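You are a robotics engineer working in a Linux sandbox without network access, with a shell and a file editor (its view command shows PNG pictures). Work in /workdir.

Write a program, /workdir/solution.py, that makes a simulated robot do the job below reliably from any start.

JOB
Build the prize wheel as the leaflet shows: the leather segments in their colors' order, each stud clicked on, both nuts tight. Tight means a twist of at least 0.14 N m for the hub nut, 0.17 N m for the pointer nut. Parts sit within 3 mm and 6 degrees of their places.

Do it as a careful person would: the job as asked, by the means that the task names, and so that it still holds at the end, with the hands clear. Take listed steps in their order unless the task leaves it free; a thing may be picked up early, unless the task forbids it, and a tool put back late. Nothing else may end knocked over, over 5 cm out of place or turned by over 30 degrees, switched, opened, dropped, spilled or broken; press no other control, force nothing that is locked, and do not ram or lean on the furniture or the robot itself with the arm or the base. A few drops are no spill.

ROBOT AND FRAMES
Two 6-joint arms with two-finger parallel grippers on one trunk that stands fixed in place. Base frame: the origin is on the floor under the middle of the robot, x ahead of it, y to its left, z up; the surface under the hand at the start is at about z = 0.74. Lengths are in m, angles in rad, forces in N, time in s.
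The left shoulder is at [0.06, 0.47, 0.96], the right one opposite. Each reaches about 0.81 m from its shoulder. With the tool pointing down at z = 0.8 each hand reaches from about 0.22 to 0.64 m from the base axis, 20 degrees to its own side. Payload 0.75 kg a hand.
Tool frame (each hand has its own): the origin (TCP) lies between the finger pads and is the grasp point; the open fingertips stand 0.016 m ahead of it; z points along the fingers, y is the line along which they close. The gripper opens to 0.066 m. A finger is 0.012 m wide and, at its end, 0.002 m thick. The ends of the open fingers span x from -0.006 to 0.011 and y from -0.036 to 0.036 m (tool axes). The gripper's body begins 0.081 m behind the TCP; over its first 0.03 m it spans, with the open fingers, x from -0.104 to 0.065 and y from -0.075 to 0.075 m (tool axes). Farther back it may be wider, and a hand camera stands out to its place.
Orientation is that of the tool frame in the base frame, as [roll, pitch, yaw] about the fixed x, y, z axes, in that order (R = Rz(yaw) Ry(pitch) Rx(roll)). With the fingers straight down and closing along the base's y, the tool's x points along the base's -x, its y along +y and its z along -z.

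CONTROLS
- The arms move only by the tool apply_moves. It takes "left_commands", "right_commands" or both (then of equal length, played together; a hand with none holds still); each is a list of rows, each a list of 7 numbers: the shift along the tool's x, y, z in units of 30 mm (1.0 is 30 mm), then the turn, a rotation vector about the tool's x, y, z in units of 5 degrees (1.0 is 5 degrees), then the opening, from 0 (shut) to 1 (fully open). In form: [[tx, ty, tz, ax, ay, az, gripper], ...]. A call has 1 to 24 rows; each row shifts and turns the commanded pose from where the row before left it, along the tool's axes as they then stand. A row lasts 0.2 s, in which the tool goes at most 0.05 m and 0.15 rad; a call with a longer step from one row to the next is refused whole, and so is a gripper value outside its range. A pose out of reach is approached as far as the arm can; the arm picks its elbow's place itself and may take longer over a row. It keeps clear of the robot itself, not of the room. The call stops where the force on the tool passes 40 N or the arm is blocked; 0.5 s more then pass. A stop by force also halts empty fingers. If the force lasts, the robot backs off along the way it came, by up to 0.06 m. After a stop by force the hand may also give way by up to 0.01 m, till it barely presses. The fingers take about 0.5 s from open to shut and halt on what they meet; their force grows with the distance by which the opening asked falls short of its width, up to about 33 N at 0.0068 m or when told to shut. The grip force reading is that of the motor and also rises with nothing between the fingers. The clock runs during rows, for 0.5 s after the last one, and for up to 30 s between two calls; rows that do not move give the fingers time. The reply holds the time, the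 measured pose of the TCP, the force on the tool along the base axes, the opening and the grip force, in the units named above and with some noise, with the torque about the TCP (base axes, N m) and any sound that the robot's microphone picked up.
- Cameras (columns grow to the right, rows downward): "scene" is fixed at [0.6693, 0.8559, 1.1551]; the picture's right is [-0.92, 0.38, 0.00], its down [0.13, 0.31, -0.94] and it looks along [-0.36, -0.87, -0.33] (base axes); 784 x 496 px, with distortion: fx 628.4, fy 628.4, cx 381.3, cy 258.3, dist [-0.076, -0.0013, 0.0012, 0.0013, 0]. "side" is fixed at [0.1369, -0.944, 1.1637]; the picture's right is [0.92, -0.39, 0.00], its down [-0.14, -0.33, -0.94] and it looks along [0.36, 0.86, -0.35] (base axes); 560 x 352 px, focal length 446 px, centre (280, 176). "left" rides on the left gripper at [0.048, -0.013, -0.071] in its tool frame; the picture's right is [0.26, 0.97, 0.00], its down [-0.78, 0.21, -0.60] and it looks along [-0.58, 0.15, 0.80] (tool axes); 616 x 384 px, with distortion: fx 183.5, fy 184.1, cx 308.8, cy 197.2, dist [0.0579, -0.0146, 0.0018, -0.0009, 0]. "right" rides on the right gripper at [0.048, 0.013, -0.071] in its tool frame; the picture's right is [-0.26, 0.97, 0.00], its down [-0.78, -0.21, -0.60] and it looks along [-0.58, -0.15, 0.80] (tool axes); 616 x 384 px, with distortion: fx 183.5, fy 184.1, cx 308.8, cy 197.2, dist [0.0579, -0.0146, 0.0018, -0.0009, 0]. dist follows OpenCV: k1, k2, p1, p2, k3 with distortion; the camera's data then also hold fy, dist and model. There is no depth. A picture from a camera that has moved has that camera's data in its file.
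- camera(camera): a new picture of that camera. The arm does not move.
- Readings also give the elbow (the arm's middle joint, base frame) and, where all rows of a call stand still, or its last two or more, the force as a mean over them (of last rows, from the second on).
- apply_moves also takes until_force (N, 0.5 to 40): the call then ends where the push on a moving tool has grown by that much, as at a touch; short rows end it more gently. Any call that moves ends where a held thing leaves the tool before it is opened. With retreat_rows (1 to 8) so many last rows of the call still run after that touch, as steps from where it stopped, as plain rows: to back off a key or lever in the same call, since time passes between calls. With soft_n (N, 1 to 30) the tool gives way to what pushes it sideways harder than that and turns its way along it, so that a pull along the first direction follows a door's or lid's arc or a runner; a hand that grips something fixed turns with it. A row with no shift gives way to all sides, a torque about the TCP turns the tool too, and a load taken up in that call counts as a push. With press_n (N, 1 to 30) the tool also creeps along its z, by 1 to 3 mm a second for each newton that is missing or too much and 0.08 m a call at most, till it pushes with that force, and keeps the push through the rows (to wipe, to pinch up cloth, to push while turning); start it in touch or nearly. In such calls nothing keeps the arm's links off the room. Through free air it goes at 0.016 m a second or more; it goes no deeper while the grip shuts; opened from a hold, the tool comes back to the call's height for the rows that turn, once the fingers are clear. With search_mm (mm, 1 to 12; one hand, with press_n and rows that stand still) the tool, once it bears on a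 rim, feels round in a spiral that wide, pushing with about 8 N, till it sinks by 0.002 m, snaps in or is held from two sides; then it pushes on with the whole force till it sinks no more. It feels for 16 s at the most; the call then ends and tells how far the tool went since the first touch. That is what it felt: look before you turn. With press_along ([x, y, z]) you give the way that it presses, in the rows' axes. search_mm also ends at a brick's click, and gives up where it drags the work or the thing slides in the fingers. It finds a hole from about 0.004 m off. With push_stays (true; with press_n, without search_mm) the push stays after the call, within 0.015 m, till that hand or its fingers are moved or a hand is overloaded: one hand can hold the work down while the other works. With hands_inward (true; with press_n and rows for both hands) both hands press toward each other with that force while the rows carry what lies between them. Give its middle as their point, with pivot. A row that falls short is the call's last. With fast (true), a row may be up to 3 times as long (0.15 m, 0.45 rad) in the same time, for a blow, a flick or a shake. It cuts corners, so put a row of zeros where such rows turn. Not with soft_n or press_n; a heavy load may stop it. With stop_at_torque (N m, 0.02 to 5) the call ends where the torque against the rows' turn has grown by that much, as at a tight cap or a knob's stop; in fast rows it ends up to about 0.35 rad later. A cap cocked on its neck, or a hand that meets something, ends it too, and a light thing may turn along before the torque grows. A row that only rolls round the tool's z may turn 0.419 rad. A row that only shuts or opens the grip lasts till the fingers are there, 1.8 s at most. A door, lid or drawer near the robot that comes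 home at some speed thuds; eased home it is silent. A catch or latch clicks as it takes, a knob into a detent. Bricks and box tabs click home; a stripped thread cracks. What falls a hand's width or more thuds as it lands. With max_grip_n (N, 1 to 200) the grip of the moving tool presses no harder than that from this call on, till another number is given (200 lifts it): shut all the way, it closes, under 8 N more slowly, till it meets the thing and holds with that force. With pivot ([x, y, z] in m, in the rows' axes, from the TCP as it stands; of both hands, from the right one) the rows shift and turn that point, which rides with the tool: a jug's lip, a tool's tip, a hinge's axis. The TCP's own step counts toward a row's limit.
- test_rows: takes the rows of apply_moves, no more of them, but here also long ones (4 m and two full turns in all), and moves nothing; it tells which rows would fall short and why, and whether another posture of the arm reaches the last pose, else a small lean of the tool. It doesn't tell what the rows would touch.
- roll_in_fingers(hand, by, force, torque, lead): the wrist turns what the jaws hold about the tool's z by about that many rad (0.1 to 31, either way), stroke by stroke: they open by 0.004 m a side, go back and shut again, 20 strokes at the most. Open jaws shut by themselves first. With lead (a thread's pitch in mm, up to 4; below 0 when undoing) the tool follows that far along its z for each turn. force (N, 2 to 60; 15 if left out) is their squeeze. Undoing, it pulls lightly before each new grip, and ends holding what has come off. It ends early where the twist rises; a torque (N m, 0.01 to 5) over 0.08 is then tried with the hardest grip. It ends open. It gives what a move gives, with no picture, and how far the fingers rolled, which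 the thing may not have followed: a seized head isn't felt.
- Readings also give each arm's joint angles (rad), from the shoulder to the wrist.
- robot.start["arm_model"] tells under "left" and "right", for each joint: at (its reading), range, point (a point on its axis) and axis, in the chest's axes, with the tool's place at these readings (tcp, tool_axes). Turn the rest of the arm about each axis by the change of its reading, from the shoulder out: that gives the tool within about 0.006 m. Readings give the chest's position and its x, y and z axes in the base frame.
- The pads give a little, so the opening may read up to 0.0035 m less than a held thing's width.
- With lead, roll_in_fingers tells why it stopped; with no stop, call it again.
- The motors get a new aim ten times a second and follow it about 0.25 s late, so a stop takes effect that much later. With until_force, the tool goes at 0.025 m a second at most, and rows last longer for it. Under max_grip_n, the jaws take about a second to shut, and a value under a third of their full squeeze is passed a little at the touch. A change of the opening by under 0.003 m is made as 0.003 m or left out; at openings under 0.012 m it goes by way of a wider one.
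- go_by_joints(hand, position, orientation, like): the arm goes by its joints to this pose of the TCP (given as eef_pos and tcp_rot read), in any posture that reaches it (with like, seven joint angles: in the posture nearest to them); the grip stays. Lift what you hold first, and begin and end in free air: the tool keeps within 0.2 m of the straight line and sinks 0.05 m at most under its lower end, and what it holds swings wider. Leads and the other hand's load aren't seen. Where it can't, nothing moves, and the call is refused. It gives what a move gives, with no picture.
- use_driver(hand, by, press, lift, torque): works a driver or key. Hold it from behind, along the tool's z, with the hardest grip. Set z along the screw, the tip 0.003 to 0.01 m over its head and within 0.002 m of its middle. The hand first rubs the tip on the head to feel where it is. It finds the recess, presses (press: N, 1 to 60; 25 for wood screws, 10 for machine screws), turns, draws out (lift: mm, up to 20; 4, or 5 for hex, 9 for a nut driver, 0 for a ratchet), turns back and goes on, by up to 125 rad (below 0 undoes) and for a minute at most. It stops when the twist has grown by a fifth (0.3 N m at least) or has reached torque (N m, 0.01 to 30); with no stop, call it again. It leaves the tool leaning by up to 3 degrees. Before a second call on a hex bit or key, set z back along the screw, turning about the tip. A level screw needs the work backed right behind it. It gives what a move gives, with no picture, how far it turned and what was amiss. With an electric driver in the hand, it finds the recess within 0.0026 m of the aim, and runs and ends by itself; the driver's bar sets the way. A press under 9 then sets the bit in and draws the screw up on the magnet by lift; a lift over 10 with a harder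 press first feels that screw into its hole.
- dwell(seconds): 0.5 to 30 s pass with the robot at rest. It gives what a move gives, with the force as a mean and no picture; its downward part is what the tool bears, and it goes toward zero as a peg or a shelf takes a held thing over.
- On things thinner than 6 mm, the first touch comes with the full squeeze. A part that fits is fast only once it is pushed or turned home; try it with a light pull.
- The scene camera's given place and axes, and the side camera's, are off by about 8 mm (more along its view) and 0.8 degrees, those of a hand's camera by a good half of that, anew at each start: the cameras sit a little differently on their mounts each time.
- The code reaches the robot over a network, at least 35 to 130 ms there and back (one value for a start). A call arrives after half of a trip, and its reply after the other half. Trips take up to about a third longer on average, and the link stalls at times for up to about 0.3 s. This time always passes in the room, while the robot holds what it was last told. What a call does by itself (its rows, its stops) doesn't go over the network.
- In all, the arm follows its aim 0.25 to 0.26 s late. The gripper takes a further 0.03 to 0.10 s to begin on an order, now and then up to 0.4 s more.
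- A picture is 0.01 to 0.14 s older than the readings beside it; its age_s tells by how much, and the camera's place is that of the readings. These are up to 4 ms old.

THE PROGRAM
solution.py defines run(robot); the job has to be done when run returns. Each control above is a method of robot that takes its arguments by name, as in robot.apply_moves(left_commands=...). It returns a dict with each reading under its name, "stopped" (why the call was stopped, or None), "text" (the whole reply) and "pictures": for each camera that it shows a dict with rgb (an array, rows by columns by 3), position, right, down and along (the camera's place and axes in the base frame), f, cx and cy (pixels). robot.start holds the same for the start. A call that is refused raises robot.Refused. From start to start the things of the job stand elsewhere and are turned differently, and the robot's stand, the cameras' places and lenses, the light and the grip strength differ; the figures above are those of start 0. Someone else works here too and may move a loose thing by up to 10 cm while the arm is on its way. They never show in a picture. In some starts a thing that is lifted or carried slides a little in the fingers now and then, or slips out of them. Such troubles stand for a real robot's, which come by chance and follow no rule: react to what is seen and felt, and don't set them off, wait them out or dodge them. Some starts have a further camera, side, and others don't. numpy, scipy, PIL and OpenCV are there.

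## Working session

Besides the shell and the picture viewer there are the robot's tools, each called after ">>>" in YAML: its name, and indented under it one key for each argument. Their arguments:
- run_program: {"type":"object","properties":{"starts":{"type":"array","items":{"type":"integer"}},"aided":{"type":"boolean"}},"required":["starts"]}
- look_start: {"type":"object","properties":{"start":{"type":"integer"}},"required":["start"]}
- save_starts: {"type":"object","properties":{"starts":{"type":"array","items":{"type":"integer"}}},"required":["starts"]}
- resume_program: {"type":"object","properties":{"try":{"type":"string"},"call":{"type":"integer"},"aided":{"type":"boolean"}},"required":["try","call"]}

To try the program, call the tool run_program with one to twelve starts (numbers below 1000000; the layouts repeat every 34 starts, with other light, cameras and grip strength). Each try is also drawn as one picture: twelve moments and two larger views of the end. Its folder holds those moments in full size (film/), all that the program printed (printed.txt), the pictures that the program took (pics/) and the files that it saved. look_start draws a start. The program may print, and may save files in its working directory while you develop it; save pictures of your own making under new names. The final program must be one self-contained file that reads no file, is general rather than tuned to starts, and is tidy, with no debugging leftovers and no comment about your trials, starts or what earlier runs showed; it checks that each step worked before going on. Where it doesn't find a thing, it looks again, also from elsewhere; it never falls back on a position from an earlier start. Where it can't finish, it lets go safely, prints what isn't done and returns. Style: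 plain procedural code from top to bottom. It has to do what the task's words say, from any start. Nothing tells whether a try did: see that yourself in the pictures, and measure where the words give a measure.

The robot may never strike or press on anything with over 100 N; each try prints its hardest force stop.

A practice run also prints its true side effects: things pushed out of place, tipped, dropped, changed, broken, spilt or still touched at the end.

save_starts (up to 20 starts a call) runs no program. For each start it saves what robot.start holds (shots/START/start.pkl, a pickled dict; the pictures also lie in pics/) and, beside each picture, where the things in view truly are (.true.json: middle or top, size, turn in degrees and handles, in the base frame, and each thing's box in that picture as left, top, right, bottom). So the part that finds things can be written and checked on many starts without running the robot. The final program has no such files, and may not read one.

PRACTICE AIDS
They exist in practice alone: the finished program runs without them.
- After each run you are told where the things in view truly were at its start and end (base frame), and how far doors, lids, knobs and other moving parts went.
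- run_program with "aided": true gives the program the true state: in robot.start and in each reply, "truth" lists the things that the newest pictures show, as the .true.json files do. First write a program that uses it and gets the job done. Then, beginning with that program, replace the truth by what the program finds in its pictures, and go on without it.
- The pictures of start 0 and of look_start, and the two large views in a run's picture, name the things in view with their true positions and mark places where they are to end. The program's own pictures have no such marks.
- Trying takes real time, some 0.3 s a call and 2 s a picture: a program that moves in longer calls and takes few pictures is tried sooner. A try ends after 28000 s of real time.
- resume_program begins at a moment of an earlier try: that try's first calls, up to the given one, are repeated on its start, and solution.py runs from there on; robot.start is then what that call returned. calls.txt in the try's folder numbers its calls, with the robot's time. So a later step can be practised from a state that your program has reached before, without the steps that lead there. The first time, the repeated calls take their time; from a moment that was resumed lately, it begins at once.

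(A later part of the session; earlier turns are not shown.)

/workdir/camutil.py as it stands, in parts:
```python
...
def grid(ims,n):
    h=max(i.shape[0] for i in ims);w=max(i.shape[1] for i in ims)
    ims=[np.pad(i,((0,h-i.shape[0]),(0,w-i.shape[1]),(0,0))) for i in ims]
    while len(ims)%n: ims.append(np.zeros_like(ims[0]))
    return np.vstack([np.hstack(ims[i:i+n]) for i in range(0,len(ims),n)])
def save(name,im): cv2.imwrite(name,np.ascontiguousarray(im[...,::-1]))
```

```bash
cd /workdir && ls && cat lib0.py && cat exp.py
```

```text
an1.py
ba.py
ba1.pkl
ba_35.pkl
ba_45.pkl
ba_51.pkl
ba_52.pkl
ba_54.pkl
ba_55.pkl
ba_57.pkl
ba_64.pkl
camutil.py
exp.py
fing.py
fit2.py
geo.py
lib0.py
pics
runs
shots
showtruth.py
solution.py
start0
v
import numpy as np, cv2, pickle, os
from scipy.spatial.transform import Rotation as Rot
np.set_printoptions(precision=4,suppress=True,linewidth=200)
SIDE={'left':-1,'right':1}
SHOULDER={'left':np.array([0.06,0.47,0.96]),'right':np.array([0.06,-0.47,0.96])}
UPPER=np.hypot(0.0595,0.3); KINK=np.arctan2(0.0595,0.3); FORE=0.3; HAND=0.1997
LIM=np.array([[-3.054,3.054],[-1.815,1.2217],[0.035,3.1067],[-3.054,3.054],[-1.8326,2.199],[-3.054,3.054]])
def rx(a): return Rot.from_rotvec([a,0,0]).as_matrix()
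def ry(a): return Rot.from_rotvec([0,a,0]).as_matrix()
def rz(a): return Rot.from_rotvec([0,0,a]).as_matrix()
def ik(h,p,R):
    s=SIDE[h]; w=np.array(p)-HAND*R[:,2]-SHOULDER[h]
    d=np.linalg.norm(w)
    if d>=UPPER+FORE: return None
    a=np.arctan2(w[1],w[0]); r=np.hypot(w[0],w[1])
    bend=np.arccos(np.clip((d*d-UPPER**2-FORE**2)/(2*UPPER*FORE),-1,1))
    q2=np.arctan2(r,w[2])-np.arctan2(FORE*np.sin(bend),UPPER+FORE*np.cos(bend))-KINK
    q4=bend+KINK
    W=(rz(a)@ry(q2+q4)).T@R
    q5=np.arctan2(W[1,2],W[0,2]); q6=np.arccos(np.clip(W[2,2],-1,1)); q7=np.arctan2(W[2,1],-W[2,0])
    return np.array([s*a,q2,q4,s*q5,q6,s*q7])
def fk(h,q):
    s=SIDE[h]
    A=rz(s*q[0])@ry(q[1]); e=SHOULDER[h]+A@[0.0595,0,0.3]
    A=A@ry(q[2]); w=e+A@[0,0,FORE]
    A=A@rz(s*q[3])@ry(q[4])@rz(s*q[5])
    return w+HAND*A[:,2],A
def pose(r,h):
    return np.array(r[h+'_eef_pos']), Rot.from_euler('xyz',r[h+'_tcp_rot']).as_matrix()
DOWN=np.diag([-1.,1,-1])
def tool(yaw,tilt=0,az=None):
    # yaw: heading of the tool's -x; tilt toward az
    az=yaw if az is None else az
    return Rot.from_rotvec(np.radians(tilt)*np.array([np.sin(np.radians(az)),-np.cos(np.radians(az)),0])).as_matrix()@rz(np.radians(yaw))@DOWN
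def rows(p0,R0,p1,R1,g,step=0.04,astep=0.13):
    rv=Rot.from_matrix(R0.T@R1).as_rotvec()
    n=max(1,int(np.ceil(max(np.linalg.norm(p1-p0)/step,np.linalg.norm(rv)/astep))))
    out=[];R=R0
    for i in range(n):
        out.append([float(x) for x in list(R.T@(p1-p0)/n/0.03)+list(rv/n/np.radians(5))+[g]])
        R=R@Rot.from_rotvec(rv/n).as_matrix()
    return out
class B: pass
def setup(robot):
    B.robot=robot; B.r=robot.start; B.cmd={h:pose(robot.start,h) for h in SIDE}; B.log=[]
def go(h,p,R,g,step=0.04,quiet=False,**kw):
    p=np.array(p,float)
    if ik(h,p,R) is None: print('UNREACH',h,p); return None
    rr=rows(*B.cmd[h],p,R,g,step)
    for i in range(0,len(rr),24):
        r=B.robot.apply_moves(**{h+'_commands':rr[i:i+24]},**kw)
    B.cmd[h]=(p,R); B.r=r
    q,S=pose(r,h)
    if not quiet: print(h,r['time'],'err',np.round((q-p)*1000,1),np.round(np.degrees(Rot.from_matrix(S@R.T).as_rotvec()),1),r[h+'_ft_force'],r[h+'_grip_width'],r['stopped'])
    return r
def snap(c):
    r=B.robot.camera(camera=c)
    B.log.append(dict(cam=c,pic=r['pictures'][c],r={k:v for k,v in B.r.items() if k!='pictures'},truth=r.get('truth')))
    return r['pictures'][c]
def dump(n='log.pkl'):
    pickle.dump(B.log,open(n,'wb'))
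def reach(h,p,R):
    q=ik(h,p,R)
    return q is not None and np.linalg.norm(np.array(p)-HAND*R[:,2]-SHOULDER[h])<0.58 and (q>LIM[:,0]+0.05).all() and (q<LIM[:,1]-0.05).all() and abs(q[3])<1.4
def goq(h,p,R,g):
    q0=ik(h,*B.cmd[h]);q1=ik(h,p,R)
    n=int(np.ceil(max(np.abs(q1-q0).max()/0.5,1)))
    rr=[];a=B.cmd[h]
    for i in range(1,n+1):
        b=fk(h,q0+(q1-q0)*i/n);rr+=rows(*a,*b,g,0.045,0.14);a=b
    for i in range(0,len(rr),24): B.r=B.robot.apply_moves(**{h+'_commands':rr[i:i+24]})
    B.cmd[h]=a
    if B.r['stopped'] or np.linalg.norm(pose(B.r,h)[0]-p)>0.03: print('BAD',h,p,B.r['stopped'])
def run(robot):
    setup(robot); T={t['name']:np.array(t['centre']) for t in robot.start['truth']}
    rs=np.random.RandomState(int(T['wheel disc'][1]*1000))
    park={h:(np.array([0.3,-0.45*SIDE[h],1.0]),tool(0)) for h in SIDE}
    for h in SIDE: goq(h,*park[h],1)
    for h in SIDE:
        s=SIDE[h]
        for x,y,t in ((0.33,0.5,0),(0.33,0.17,0),(0.48,0.14,3),(0.48,0.45,0),(0.60,0.45,5),(0.59,0.2,14)):
            y=y*-s+(-0.08 if h=='left' else -0.02)
            while not reach(h,[x,y,0.94],tool(15*s,t,np.degrees(np.arctan2(y+0.47*s,x-0.06)))): t+=3
            goq(h,np.array([x,y,0.94]),tool(15*s,t,np.degrees(np.arctan2(y+0.47*s,x-0.06))),1); snap(h); B.log[-1]['kind']='survey'
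        n=0
        while n<9:
            c=T['wheel disc'] if h=='left' and n%3 else T['wheel plinth']+[-0.03,0,0] if n%2==0 else T['blue leather segment'] if h=='right' else T['nylon bush']
            p=c+np.r_[rs.uniform(-0.04,0.04,2),0];p[2]=rs.uniform(0.9,0.97)
            az=np.degrees(np.arctan2(p[1]+0.47*s,p[0]-0.06));t=rs.choice([0,0,0,15,30,45])
            R=tool(az+(rs.uniform(-120,120) if t==0 else rs.uniform(-20,20)),t,az)
            p[:2]-=R[:2,2]*0.08
            if not reach(h,p,R):
                if rs.rand()<0.01: n+=1
                continue
            goq(h,p,R,1); snap(h); B.log[-1]['kind']='cal'; n+=1
        goq(h,*park[h],1)
    dump()
```

```bash
cd /workdir && cat geo.py && cat ba.py && cat camutil.py && cat showtruth.py
```

```text
import numpy as np,cv2,pickle
from scipy.spatial.transform import Rotation as Rot
from scipy.optimize import least_squares
from scipy.ndimage import map_coordinates
from camutil import *
np.set_printoptions(precision=4,suppress=True,linewidth=200)
G0=dict(pl_h=16,pl_sh=60,pl_nose=25,pl_rc=16,sp_r=5,sp_h=74,sp_t=82,th_r=3,pp_u=125,pp_w=4,pp_h=88,pp_t=96,
 d_h=8,d_br=13,d_hr=5.5,d_pr=3.25,d_pR=66,d_ph=30,d_r0=42,d_r1=87,d_rw=1.5,d_rh=12,
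 s_in=36,s_wi=17.5,s_wo=43,s_hr=3.75,b_hr=5.5,c_hr=5.5,p_hw=4.5,a_back=10,a_wb=10,a_mid=20,a_hw=4.4)
def circ(r,n=32,c=(0,0)):
    a=np.arange(n)*2*np.pi/n
    return np.stack([c[0]+r*np.cos(a),c[1]+r*np.sin(a)],1)
def box(x0,x1,w): return np.array([[x0,-w],[x1,-w],[x1,w],[x0,w]],float)
def rot2(P,a):
    c,s=np.cos(a),np.sin(a); return P@np.array([[c,s],[-s,c]])
def rounded(P,r,n=4):
    out=[]
    for i in range(len(P)):
        a,b,c=P[i-1],P[i],P[(i+1)%len(P)]
        u=(b-a)/np.linalg.norm(b-a);v=(c-b)/np.linalg.norm(c-b)
        ang=np.arctan2(u[0]*v[1]-u[1]*v[0],u@v);t=r*np.tan(ang/2)
        nrm=np.array([-u[1],u[0]]);cen=b-u*t+nrm*r
        for k in range(n+1): out.append(cen+rot2(-nrm*r,ang*k/n))
    return np.array(out)
def shapes(g):
    g={k:float(v) for k,v in g.items()}
    S={}
    S['plinth']=[(rounded(np.array([[-95,-95],[g['pl_sh'],-95],[150,-g['pl_nose']],[150,g['pl_nose']],[g['pl_sh'],95],[-95,95]],float),g['pl_rc']),0,g['pl_h'],0),
      (circ(g['sp_r'],16),g['pl_h'],g['sp_h'],0),(circ(g['th_r'],12),g['sp_h'],g['sp_t'],0),
      (box(g['pp_u']-g['pp_w'],g['pp_u']+g['pp_w'],g['pp_w']),g['pl_h'],g['pp_h'],0),(circ(g['th_r'],12,(g['pp_u'],0)),g['pp_h'],96,0)]
    S['disc']=[(circ(93,96),0,g['d_h'],0),(circ(g['d_br']),g['d_h'],34,0),(circ(g['d_hr'],24),34,34,1)]
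    for k in range(6):
        S['disc']+=[(rot2(circ(g['d_pr'],16,(g['d_pR'],0)),k*np.pi/3),g['d_h'],g['d_ph'],0),(rot2(box(g['d_r0'],g['d_r1'],g['d_rw']),(k+.5)*np.pi/3),g['d_h'],g['d_rh'],0)]
    ro=g['s_in']+56;a=np.arcsin(g['s_wo']/ro)*np.linspace(-1,1,13)
    S['segment']=[(np.vstack([[[g['s_in'],g['s_wi']],[g['s_in'],-g['s_wi']]],ro*np.stack([np.cos(a),np.sin(a)],1)])-[g['d_pR'],0],0,14,0),(circ(g['s_hr'],16),14,14,1)]
    S['bush']=[(circ(19,48),0,16,0),(circ(g['b_hr'],24),16,16,1)]
    S['cover']=[(circ(26,48),0,18,0),(circ(g['c_hr'],24),18,18,1)]
    S['post']=[(box(-11,11,11),0,60,0),(box(-g['p_hw'],g['p_hw'],g['p_hw']),60,60,1)]
    S['arrow']=[(np.array([[-g['a_back'],-g['a_wb']],[g['a_mid'],-12],[70-g['a_back'],0],[g['a_mid'],12],[-g['a_back'],g['a_wb']]]),0,10,0),(box(-g['a_hw'],g['a_hw'],g['a_hw']),10,10,1)]
    S['stud']=[(circ(7.5,24),0,11,0)]
    return S
def from_truth(T,g=G0):
    out=[]
    for t in T:
        n=t['name'].split()[-1];c=np.array(t['centre']);yaw=np.radians(t['yaw'])
        if t['tilt']: continue
        off=0
        if n=='plinth': yaw+=np.pi/2;off=-0.0275
        if n=='segment': off=0.002
        if n=='arrow': yaw-=np.pi/2;off=-0.025
        if n=='disc': yaw+=np.pi/2
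        out.append([n,np.array([c[0]+off*np.cos(yaw),c[1]+off*np.sin(yaw),t['foot_top_z'][0],yaw])])
    return out
def verts(shape,x):
    R=Rot.from_rotvec([0,0,x[3]]).as_matrix();V=[]
    for P,z0,z1,hole in shape:
        V+= [np.c_[P,np.full(len(P),z0)],np.c_[P,np.full(len(P),z1)]]
    return np.vstack(V)*1e-3@R.T+x[:3]
def edges(shape,x,C):
    R=Rot.from_rotvec([0,0,x[3]]).as_matrix();c=(C-x[:3])@R*1e3;E=[];o=0
    for P,z0,z1,hole in shape:
        n=len(P);i=np.arange(n);j=(i+1)%n;d=P[j]-P;N=np.c_[d[:,1],-d[:,0]];N/=np.linalg.norm(N,axis=1)[:,None]
        fr=((c[:2]-P)*N).sum(1)>0
        E+=[(o+n+a,o+n+b) for a,b in zip(i,j)]
        if not hole:
            E+=[(o+a,o+b) for a,b in zip(i[fr],j[fr])]
            E+=[(o+a,o+n+a) for a in i if fr[a]!=fr[a-1]]
        o+=2*n
    return np.array(E)
def hidden(Pts,C,objs,S):
    hid=np.zeros(len(Pts),bool)
    for n,x in objs:
        R=Rot.from_rotvec([0,0,x[3]]).as_matrix();c=(C-x[:3])@R*1e3;p=(Pts-x[:3])@R*1e3
        for P,z0,z1,hole in S[n]:
            if hole: continue
            d=np.roll(P,-1,0)-P;N=np.c_[d[:,1],-d[:,0]];N/=np.linalg.norm(N,axis=1)[:,None]
            A=np.vstack([np.c_[N,np.zeros(len(N))],[0,0,1],[0,0,-1]]);b=np.r_[(N*P).sum(1),z1,-z0]-0.25
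            den=(p-c)@A.T;num=b-A@c
            with np.errstate(all='ignore'):
                t=num/den
            hid|=np.maximum(np.where(den<0,t,0).max(1),0)<np.minimum(np.where(den>0,t,1).min(1),1)
    return hid
def moved(pic,d):
    R=Rot.from_rotvec(d[3:6]).as_matrix();q=dict(pic)
    q['position']=pic['position']+d[:3]
    for k in('right','down','along'): q[k]=R@pic[k]
    return q
def samples(pic,objs,S,mask,gap=2.5):
    out=[]
    for oi,(n,x) in enumerate(objs):
        V=verts(S[n],x);E=edges(S[n],x,pic['position'])
        D=V-pic['position'];z=D@pic['along'];ok=(z>0.02)&(z>0.35*np.linalg.norm(D,axis=1))
        E=E[ok[E].all(1)]
        if not len(E): continue
        uv=project(pic,V);L=np.linalg.norm(uv[E[:,0]]-uv[E[:,1]],axis=1)
        cum=np.r_[0,np.cumsum(L)];s=np.arange(gap/2,cum[-1],gap);k=np.searchsorted(cum,s)-1
        out.append(np.c_[np.full(len(k),oi),E[k],(s-cum[k])/L[k]])
    sm=np.vstack(out)
    P,Q=points(sm,objs,S);uv=project(pic,P);h,w=mask.shape
    ok=(uv[:,0]>3)&(uv[:,0]<w-4)&(uv[:,1]>3)&(uv[:,1]<h-4)
    ok[ok]=~mask[uv[ok,1].astype(int),uv[ok,0].astype(int)]
    sm=sm[ok];return sm[~hidden(P[ok],pic['position'],objs,S)]
def points(sm,objs,S,VV=None):
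    P=np.zeros((len(sm),3));Q=P.copy()
    for oi in np.unique(sm[:,0]).astype(int):
        V=VV[oi] if VV else verts(S[objs[oi][0]],objs[oi][1]);m=sm[:,0]==oi
        a=V[sm[m,1].astype(int)];b=V[sm[m,2].astype(int)]
        P[m]=a+(b-a)*sm[m,3:4];Q[m]=(b-a)/np.linalg.norm(b-a,axis=1)[:,None]
    return P,Q
def normals(pic,P,Q):
    uv=project(pic,P);t=project(pic,P+Q*1e-4)-uv;t/=np.linalg.norm(t,axis=1)[:,None]
    return uv,np.c_[t[:,1],-t[:,0]]
def match(img,uv,n,rng):
    s=np.arange(-rng-1,rng+1.01,0.5);t=np.c_[-n[:,1],n[:,0]];prof=0
    for o in(-1,0,1):
        X=(uv[:,None]+s[None,:,None]*n[:,None]+o*t[:,None]).astype(np.float32)
        prof=prof+cv2.remap(img,X[...,0],X[...,1],cv2.INTER_CUBIC,borderMode=cv2.BORDER_REPLICATE)/3
    g=np.linalg.norm(prof[:,2:]-prof[:,:-2],axis=2);s=s[1:-1]
    pk=(g[:,1:-1]>=g[:,:-2])&(g[:,1:-1]>g[:,2:])
    sc=np.where(pk,np.minimum(g[:,1:-1],40)*np.exp(-(s[1:-1]/rng)**2*1.5),0);k=sc.argmax(1)+1;i=np.arange(len(k))
    a,b,c=g[i,k-1],g[i,k],g[i,k+1]
    return s[k]+0.25*(a-c)/np.minimum(a-2*b+c,-1e-6),np.where(sc.max(1)>0,b,0)
def draw(pic,objs,S,mask,k=2):
    im=cv2.resize(pic['rgb'],None,fx=k,fy=k,interpolation=cv2.INTER_CUBIC)
    uv=project(pic,points(samples(pic,objs,S,mask,2.),objs,S)[0])
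    for u in uv: 
        a=np.round((u+0.5)*k-0.5).astype(int); im[a[1],a[0]]=(0,255,0)
    return im
def finger_mask(pics):
    g=np.array([p['rgb'].max(2) for p in pics]).astype(np.float32)
    m=(np.percentile(g,90,axis=0)<85).astype(np.uint8)
    m=cv2.morphologyEx(m,cv2.MORPH_OPEN,np.ones((3,3)))
    return cv2.dilate(m,np.ones((9,9)))>0
from geo import *
def jac_cam(pic,P,n):
    uv=project(pic,P);J=[]
    for k in range(6):
        d=np.zeros(6);d[k]=1e-5
        J.append(((project(moved(pic,d),P)-uv)*n).sum(1)/1e-5)
    return np.array(J).T
def compose(d,e): return np.r_[d[:3]+e[:3],(Rot.from_rotvec(e[3:])*Rot.from_rotvec(d[3:])).as_rotvec()]
def fitcam(pic,objs,S,mask,d,ranges=(14,12,10,8,6,5,4,3,2,2)):
    img=pic['rgb'].astype(np.float32)
    for rng in ranges:
        p=moved(pic,d);sm=samples(p,objs,S,mask);P,Q=points(sm,objs,S);uv,n=normals(p,P,Q)
        r,g=match(cv2.GaussianBlur(img,(0,0),0.5+rng/10),uv,n,rng);J=jac_cam(p,P,n);e=np.zeros(6)
        for it in range(5):
            w=np.minimum(g/20,1)/(1+((r-J@e)/(rng/4))**2)
            W=np.diag([1/0.01**2]*3+[1/0.05**2]*3)*rng
            e=np.linalg.solve(J.T@(J*w[:,None])+W,J.T@(w*r)-W@d)
        d=compose(d,e)
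    return d,np.mean((abs(r-J@e)<0.7)&(g>8))
def bestcam(pic,objs,S,mask,d0):
    rs=np.random.RandomState(0);best=fitcam(pic,objs,S,mask,d0)
    for k in range(4):
        c=fitcam(pic,objs,S,mask,best[0]+rs.randn(6)*np.r_[[.003]*3,[.015]*3],(8,6,4,3,2,2))
        if c[1]>best[1]: best=c
    return best
def bundle(views,objs0,g,keys,iters=(3,2,2,2,1.5,1.5)):
    objs=[[n,x.copy()] for n,x in objs0];g=dict(g);nv,no,nk=len(views),len(objs),len(keys);N=6*nv+4*no+nk
    for rng in iters:
        S=shapes(g);Ss=[shapes({**g,k:g[k]+0.01}) for k in keys]
        V0=[verts(S[n],x) for n,x in objs];Vs=[[verts(s[n],x) for n,x in objs] for s in Ss]
        H=np.zeros((N,N));b=np.zeros(N);res=[]
        for vi,v in enumerate(views):
            p=moved(v['pic'],v['d']);sm=samples(p,objs,S,v['mask']);P,Q=points(sm,objs,S,V0);uv,n=normals(p,P,Q)
            r,gr=match(cv2.GaussianBlur(v['pic']['rgb'].astype(np.float32),(0,0),0.5),uv,n,rng)
            J=np.zeros((len(r),N));Jc=jac_cam(p,P,n);J[:,6*vi:6*vi+6]=Jc;Jp=-Jc[:,:3]
            for oi,(nm,x) in enumerate(objs):
                m=sm[:,0]==oi;o=6*nv+4*oi;J[m,o:o+3]=Jp[m];J[m,o+3]=(Jp[m]*np.cross([0,0,1],P[m]-x[:3])).sum(1)
            for ki in range(nk): J[:,6*nv+4*no+ki]=(Jp*(points(sm,objs,S,Vs[ki])[0]-P)).sum(1)/0.01
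            w=np.minimum(gr/20,1)**2/(1+(r/(rng/4))**2)/0.5**2/4
            H+=J.T@(J*w[:,None]);b+=J.T@(w*r);res.append(np.median(abs(r[gr>8])))
        pr=np.r_[np.tile([1/0.02**2]*3+[1/0.1**2]*3,nv),np.tile([1/0.0004**2]*2+[1/0.0001**2,1/0.008**2],no),[1/3.**2]*nk]
        x0=np.r_[np.concatenate([v['d'] for v in views]),np.concatenate([a[1]-c[1] for a,c in zip(objs,objs0)]),np.zeros(nk)]
        e=np.linalg.solve(H+np.diag(pr),b-pr*x0)*1.0
        for vi,v in enumerate(views): v['d']=compose(v['d'],e[6*vi:6*vi+6])
        for oi in range(no): objs[oi][1]+=e[6*nv+4*oi:][:4]
        for ki,k in enumerate(keys): g[k]+=e[6*nv+4*no+ki]
    print('res',np.round(res,2))
    return objs,g,np.sqrt(np.diag(np.linalg.inv(H+np.diag(pr))))[-nk:]
if __name__=='__main__':
    L=pickle.load(open('runs/005_start0/log.pkl','rb'))
    objs=[o for o in from_truth(L[0]['truth']) if o[0]!='stud'];S=shapes(G0)
    M={h:finger_mask([l['pic'] for l in L if l['cam']==h and l['r'][h+'_grip_width']>0.06]) for h in('left','right')}
    views=[]
    for i,l in enumerate(L):
        if i in(1,2,11,22,23,24): continue
        d,s=bestcam(l['pic'],objs,S,M[l['cam']],np.zeros(6))
        views.append(dict(pic=l['pic'],d=d,mask=M[l['cam']],i=i,cam=l['cam']))
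    o2,g,sd=bundle(views,objs,G0,list(G0),(4,4,3,3,3,3,2,2,2,2,2,2,1.5,1.5,1.5))
    for v in views: print(v['i'],v['cam'],np.round(v['d'][:3]*1e3,1),np.round(np.degrees(v['d'][3:]),1))
    print({k:(round(float(g[k]),1),round(float(s),1)) for k,s in zip(g,sd)})
    pickle.dump((views,o2,g),open('ba1.pkl','wb'))
    S=shapes(g)
    save('v/a.png',grid([draw(moved(v['pic'],v['d']),o2,S,v['mask'],2)[:460,200:1100] for v in views if v['i'] in (3,5,6,9,13,18,20,21)],2))
import numpy as np,cv2
def project(pic,P):
    P=np.asarray(P,float); d=P-pic['position']
    z=d@pic['along']; x=d@pic['right']/z; y=d@pic['down']/z
    k=pic.get('dist',np.zeros(5)); r2=x*x+y*y
    f=1+k[0]*r2+k[1]*r2*r2+k[4]*r2**3
    xd=x*f+2*k[2]*x*y+k[3]*(r2+2*x*x); yd=y*f+k[2]*(r2+2*y*y)+2*k[3]*x*y
    return np.stack([pic['f']*xd+pic['cx'],pic.get('fy',pic['f'])*yd+pic['cy']],-1)
def warp(pic,O,U,V,w,h):
    u,v=np.meshgrid(np.arange(w),np.arange(h))
    P=np.array(O)+u[...,None]*np.array(U)+v[...,None]*np.array(V)
    m=project(pic,P).astype(np.float32)
    return cv2.remap(pic['rgb'],m[...,0],m[...,1],cv2.INTER_CUBIC)
def grid(ims,n):
    h=max(i.shape[0] for i in ims);w=max(i.shape[1] for i in ims)
    ims=[np.pad(i,((0,h-i.shape[0]),(0,w-i.shape[1]),(0,0))) for i in ims]
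    while len(ims)%n: ims.append(np.zeros_like(ims[0]))
    return np.vstack([np.hstack(ims[i:i+n]) for i in range(0,len(ims),n)])
def save(name,im): cv2.imwrite(name,np.ascontiguousarray(im[...,::-1]))
import json,glob,sys
def things(s):
    out={}
    for f in sorted(glob.glob(f'shots/{s}/pics/*.true.json')):
        for t in json.load(open(f))['things']:
            out[(t['name'],tuple(t['centre']))]=t
    return sorted(out.values(),key=lambda t:t['name'])
if __name__=='__main__':
  for s in sys.argv[1:]:
    print('== ',s)
    for t in things(s): print('  ',t['name'],t['centre'],t['size'],t['yaw'],t['tilt'],t['foot_top_z'],{k:v for k,v in t.items() if k not in('name','centre','size','yaw','tilt','foot_top_z','box')} or '')
```

View /workdir/start0/pics/000_scene.png

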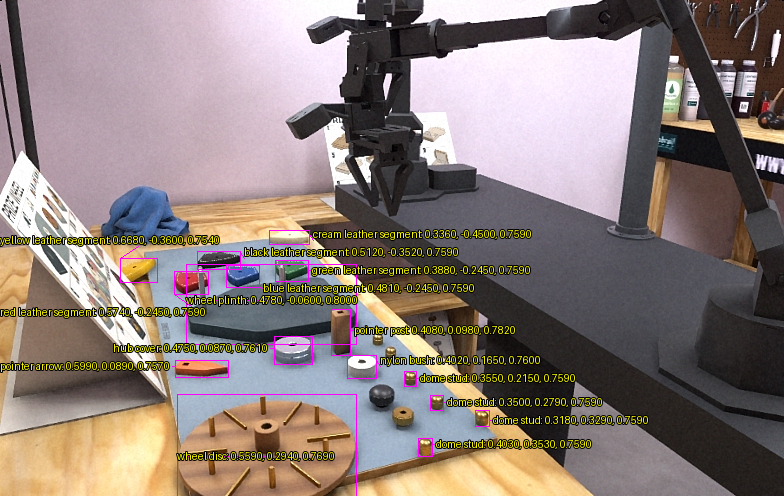

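```bash
cd /workdir && cat fit2.py && cat fing.py && python3 - <<'E'
import pickle,numpy as np
from camutil import *
L=pickle.load(open('runs/008_start35/log.pkl','rb'))
print(len(L)); print(L[0]['r']); print({k:v for k,v in L[0]['pic'].items() if k!='rgb'})
save('v/a.png',grid([l['pic']['rgb'] for l in L if l['kind']=='survey'],3))
E
```

```text
import os;os.environ['OMP_NUM_THREADS']='1';os.environ['OPENBLAS_NUM_THREADS']='1'
from fing import *
import sys
from lib0 import ik,fk,pose
G1=dict(G0,pl_h=20,pl_rc=20,sp_h=79,sp_t=86,th_r=2.2,pp_w=3.8,pp_h=88.5,d_h=8,d_pr=3,d_r1=89,d_rw=1,s_in=35,s_wi=17,s_hr=3.4,b_hr=5.3,p_hw=4.2,a_back=11,a_wb=11.5,a_mid=30,a_hw=4.1)
def campose(pic): return pic['position'],np.c_[pic['right'],pic['down'],pic['along']]
def go(s):
    L=pickle.load(open(f'runs/008_start{s}/log.pkl','rb'))
    objs=[o for o in from_truth(L[0]['truth'])];S=shapes(G1)
    o1=[o for o in objs if o[0]!='stud']
    M={h:finger_mask([l['pic'] for l in L if l['cam']==h]) for h in('left','right')}
    views=[]
    for h in M:
        ls=[l for l in L if l['cam']==h];rs=np.random.RandomState(0)
        # common start guess
        best=(None,0)
        for k in range(14):
            l=ls[[2,1,6,7][k%4]]
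            c=fitcam(l['pic'],o1,S,M[h],rs.randn(6)*np.r_[[.005]*3,[.03]*3])
            if c[1]>best[1]: best=c
        for l in ls:
            try: d,sc=bestcam(l['pic'],o1,S,M[h],best[0])
            except Exception as e: continue
            n=len(samples(moved(l['pic'],d),o1,S,M[h]))
            if sc>0.55 and n>250: views.append(dict(pic=l['pic'],d=d,mask=M[h],cam=h,r=l['r'],sc=sc,n=n))
    o2,g,sd=bundle(views,o1,G1,list(G1),(3,2,2,2,1.5,1.5))
    for v in views:
        p=moved(v['pic'],v['d']);sm=samples(p,o2,shapes(g),v['mask']);P,Q=points(sm,o2,shapes(g));uv,n=normals(p,P,Q);J=jac_cam(p,P,n);v['H']=J.T@J/10
        v['true']=campose(p);v['rep']=campose(v['pic']);del v['pic'],v['mask']
    pickle.dump((views,o2,g),open(f'ba_{s}.pkl','wb'));print(s,len(views))
if __name__=='__main__':
    from multiprocessing import Pool
    Pool(2).map(go,(35,45,51,52,54,55,57,64))
from ba import *
import lib0
def toolpic(pic,h):
    s=1 if h=='right' else -1
    r=np.array([-0.2558*s,0.9667,0]);a=np.array([-0.5762,-0.1525*s,0.803]);r/=np.linalg.norm(r);a-=r*(a@r);a/=np.linalg.norm(a)
    return {**pic,'position':np.array([0.0479,0.0127*s,-0.071]),'right':r,'along':a,'down':np.cross(a,r)}
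def ray(pic,uv):
    K=np.array([[pic['f'],0,pic['cx']],[0,pic.get('fy',pic['f']),pic['cy']],[0,0,1]])
    n=cv2.undistortPointsIter(np.array(uv,float).reshape(-1,1,2),K,pic.get('dist',np.zeros(5)),None,None,(3,30,1e-9))[:,0]
    return n[:,:1]*pic['right']+n[:,1:]*pic['down']+pic['along']
if __name__=='__main__':
    L=pickle.load(open('runs/006_start0/log.pkl','rb'))
    p=toolpic(L[0]['pic'],'right')
    pts=[(0,1,(362,139)),(0,1,(363,158)),(0,-1,(238,172)),(0,-1,(245,185)),(2,1,(337,147)),(2,-1,(261,167)),(2,-1,(266,179)),(4,1,(310,153)),(4,-1,(286,160))]
    def f(d):
        return np.concatenate([project(moved(p,d[:6]),[d[6] if k in(0,2,4,5,7,8) else -0.006,s*L[i]['r']['right_grip_width']/2,0.016])-uv for k,(i,s,uv) in enumerate(pts)]+[d[3:6]/0.01])
    o=least_squares(f,np.r_[np.zeros(6),0.006]);print(o.x,o.fun.round(1))
    q=moved(p,o.x[:6])
    for y,uvs in ((33,[(378,167),(410,160),(445,170),(480,161),(520,155),(555,166),(575,200),(583,235),(578,258),(487,357),(468,345),(492,378)]),(-33,[(140,240),(100,244),(60,252),(30,280),(20,310),(28,335),(185,383),(200,365)])):
        r=ray(q,uvs);print(np.round((q['position']+r*((y/1e3-q['position'][1])/r[:,1:2]))*1e3,1)[:,[0,2]].tolist())
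    ims=[]
    for i in (0,2,4,5):
        q=moved(toolpic(L[i]['pic'],'right'),o.x[:6]);w=L[i]['r']['right_grip_width']/2
        print(w)
30
{'stopped': None, 'text': "time: 5.6\nleft_eef_pos: [0.3307, 0.4199, 0.9436]\nleft_tcp_rot: [-3.127, 0.014, 2.892]\nleft_ft_force: [1.4, 0.8, 3.4]\nleft_wrist_torque: [-0.03, 0.07, 0.12]\nleft_grip_width: 0.0661\nleft_grasp_force: 0.0\nleft_joint angles: [0.173, -0.199, 0.0, 2.19, 0.016, 1.138, -0.086]\nleft_elbow: [0.0591, 0.47, 1.2661]\nright_eef_pos: [0.3002, -0.448, 0.9982]\nright_tcp_rot: [3.131, -0.004, 3.139]\nright_ft_force: [4.6, 2.0, 1.1]\nright_wrist_torque: [-0.07, -0.07, -0.11]\nright_grip_width: 0.0661\nright_grasp_force: 0.2\nright_joint angles: [0.084, -0.365, 0.0, 2.149, 0.01, 1.361, 0.082]\nright_elbow: [0.009, -0.4741, 1.2619]\nleft joints allow a turn about the tool's z of: [2.967, -3.142]\nchest position: [-0.0, 0.0, 0.9601]\nchest axes: [[1.0, 0.0, 0.0], [0.0, 1.0, 0.0], [0.0, 0.0, 1.0]]", 'time': 5.6, 'left_eef_pos': [0.3307, 0.4199, 0.9436], 'left_tcp_rot': [-3.127, 0.014, 2.892], 'left_ft_force': [1.4, 0.8, 3.4], 'left_wrist_torque': [-0.03, 0.07, 0.12], 'left_grip_width': 0.0661, 'left_grasp_force': 0.0, 'left_joint angles': [0.173, -0.199, 0.0, 2.19, 0.016, 1.138, -0.086], 'left_elbow': [0.0591, 0.47, 1.2661], 'right_eef_pos': [0.3002, -0.448, 0.9982], 'right_tcp_rot': [3.131, -0.004, 3.139], 'right_ft_force': [4.6, 2.0, 1.1], 'right_wrist_torque': [-0.07, -0.07, -0.11], 'right_grip_width': 0.0661, 'right_grasp_force': 0.2, 'right_joint angles': [0.084, -0.365, 0.0, 2.149, 0.01, 1.361, 0.082], 'right_elbow': [0.009, -0.4741, 1.2619], "left joints allow a turn about the tool's z of": [2.967, -3.142], 'chest position': [-0.0, 0.0, 0.9601], 'chest axes': [[1.0, 0.0, 0.0], [0.0, 1.0, 0.0], [0.0, 0.0, 1.0]],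 'truth': [{'name': 'wheel plinth', 'centre': [0.428, -0.06, 0.8], 'size': [0.19, 0.245, 0.096], 'yaw': -90.0, 'tilt': 0, 'foot_top_z': [0.752, 0.848]}, {'name': 'nylon bush', 'centre': [0.352, 0.165, 0.76], 'size': [0.038, 0.038, 0.016], 'yaw': -90.0, 'tilt': 0, 'foot_top_z': [0.752, 0.768]}, {'name': 'wheel disc', 'centre': [0.531, 0.304, 0.769], 'size': [0.186, 0.186, 0.034], 'yaw': 167.0, 'tilt': 0, 'foot_top_z': [0.752, 0.786]}, {'name': 'red leather segment', 'centre': [0.524, -0.245, 0.759], 'size': [0.056, 0.086, 0.014], 'yaw': 0.0, 'tilt': 0, 'foot_top_z': [0.752, 0.766]}, {'name': 'cream leather segment', 'centre': [0.328, -0.46, 0.759], 'size': [0.056, 0.086, 0.014], 'yaw': 176.0, 'tilt': 0, 'foot_top_z': [0.752, 0.766]}, {'name': 'blue leather segment', 'centre': [0.407, -0.217, 0.759], 'size': [0.056, 0.086, 0.014], 'yaw': 0.0, 'tilt': 0, 'foot_top_z': [0.752, 0.766]}, {'name': 'yellow leather segment', 'centre': [0.567, -0.46, 0.759], 'size': [0.056, 0.086, 0.014], 'yaw': 30.0, 'tilt': 0, 'foot_top_z': [0.752, 0.766]}, {'name': 'black leather segment', 'centre': [0.567, -0.338, 0.759], 'size': [0.056, 0.086, 0.014], 'yaw': 97.0, 'tilt': 0, 'foot_top_z': [0.752, 0.766]}, {'name': 'green leather segment', 'centre': [0.294, -0.219, 0.759], 'size': [0.056, 0.086, 0.014], 'yaw': 143.0, 'tilt': 0, 'foot_top_z': [0.752, 0.766]}, {'name': 'hub cover', 'centre': [0.43, 0.098, 0.761], 'size': [0.052, 0.052, 0.018], 'yaw': -90.0, 'tilt': 0, 'foot_top_z': [0.752, 0.77]}, {'name': 'pointer post', 'centre': [0.358, 0.098, 0.782], 'size': [0.022, 0.022, 0.06], 'yaw': -90.0, 'tilt': 0, 'foot_top_z': [0.752, 0.812]}, {'name': 'pointer arrow', 'centre': [0.497, 0.102, 0.757], 'size': [0.024, 0.07, 0.01], 'yaw': -147.0, 'tilt': 0, 'foot_top_z': [0.752, 0.762]}, {'name': 'dome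 stud', 'centre': [0.271, 0.333, 0.759], 'size': [0.015, 0.015, 0.015], 'yaw': 24.0, 'tilt': 0, 'foot_top_z': [0.752, 0.767]}, {'name': 'dome stud', 'centre': [0.25, 0.273, 0.747], 'size': [0.015, 0.015, 0.015], 'yaw': 90.0, 'tilt': 90, 'foot_top_z': [0.739, 0.756]}, {'name': 'dome stud', 'centre': [0.335, 0.368, 0.747], 'size': [0.015, 0.015, 0.015], 'yaw': 66.0, 'tilt': 0, 'foot_top_z': [0.74, 0.755]}, {'name': 'dome stud', 'centre': [0.283, -0.078, 0.759], 'size': [0.015, 0.015, 0.015], 'yaw': -103.0, 'tilt': 0, 'foot_top_z': [0.752, 0.767]}]}
{'position': array([0.281, 0.421, 1.013]), 'right': array([-0.0071,  0.9998, -0.0165]), 'down': array([0.7966, 0.0156, 0.6043]), 'along': array([ 0.6045, -0.0088, -0.7965]), 'f': 183.5, 'cx': 308.8, 'cy': 197.2, 'fy': 184.1, 'dist': array([ 0.0579, -0.0146,  0.0018, -0.0009,  0.    ]), 'model': 'radial', 'age_s': 0.041}
```

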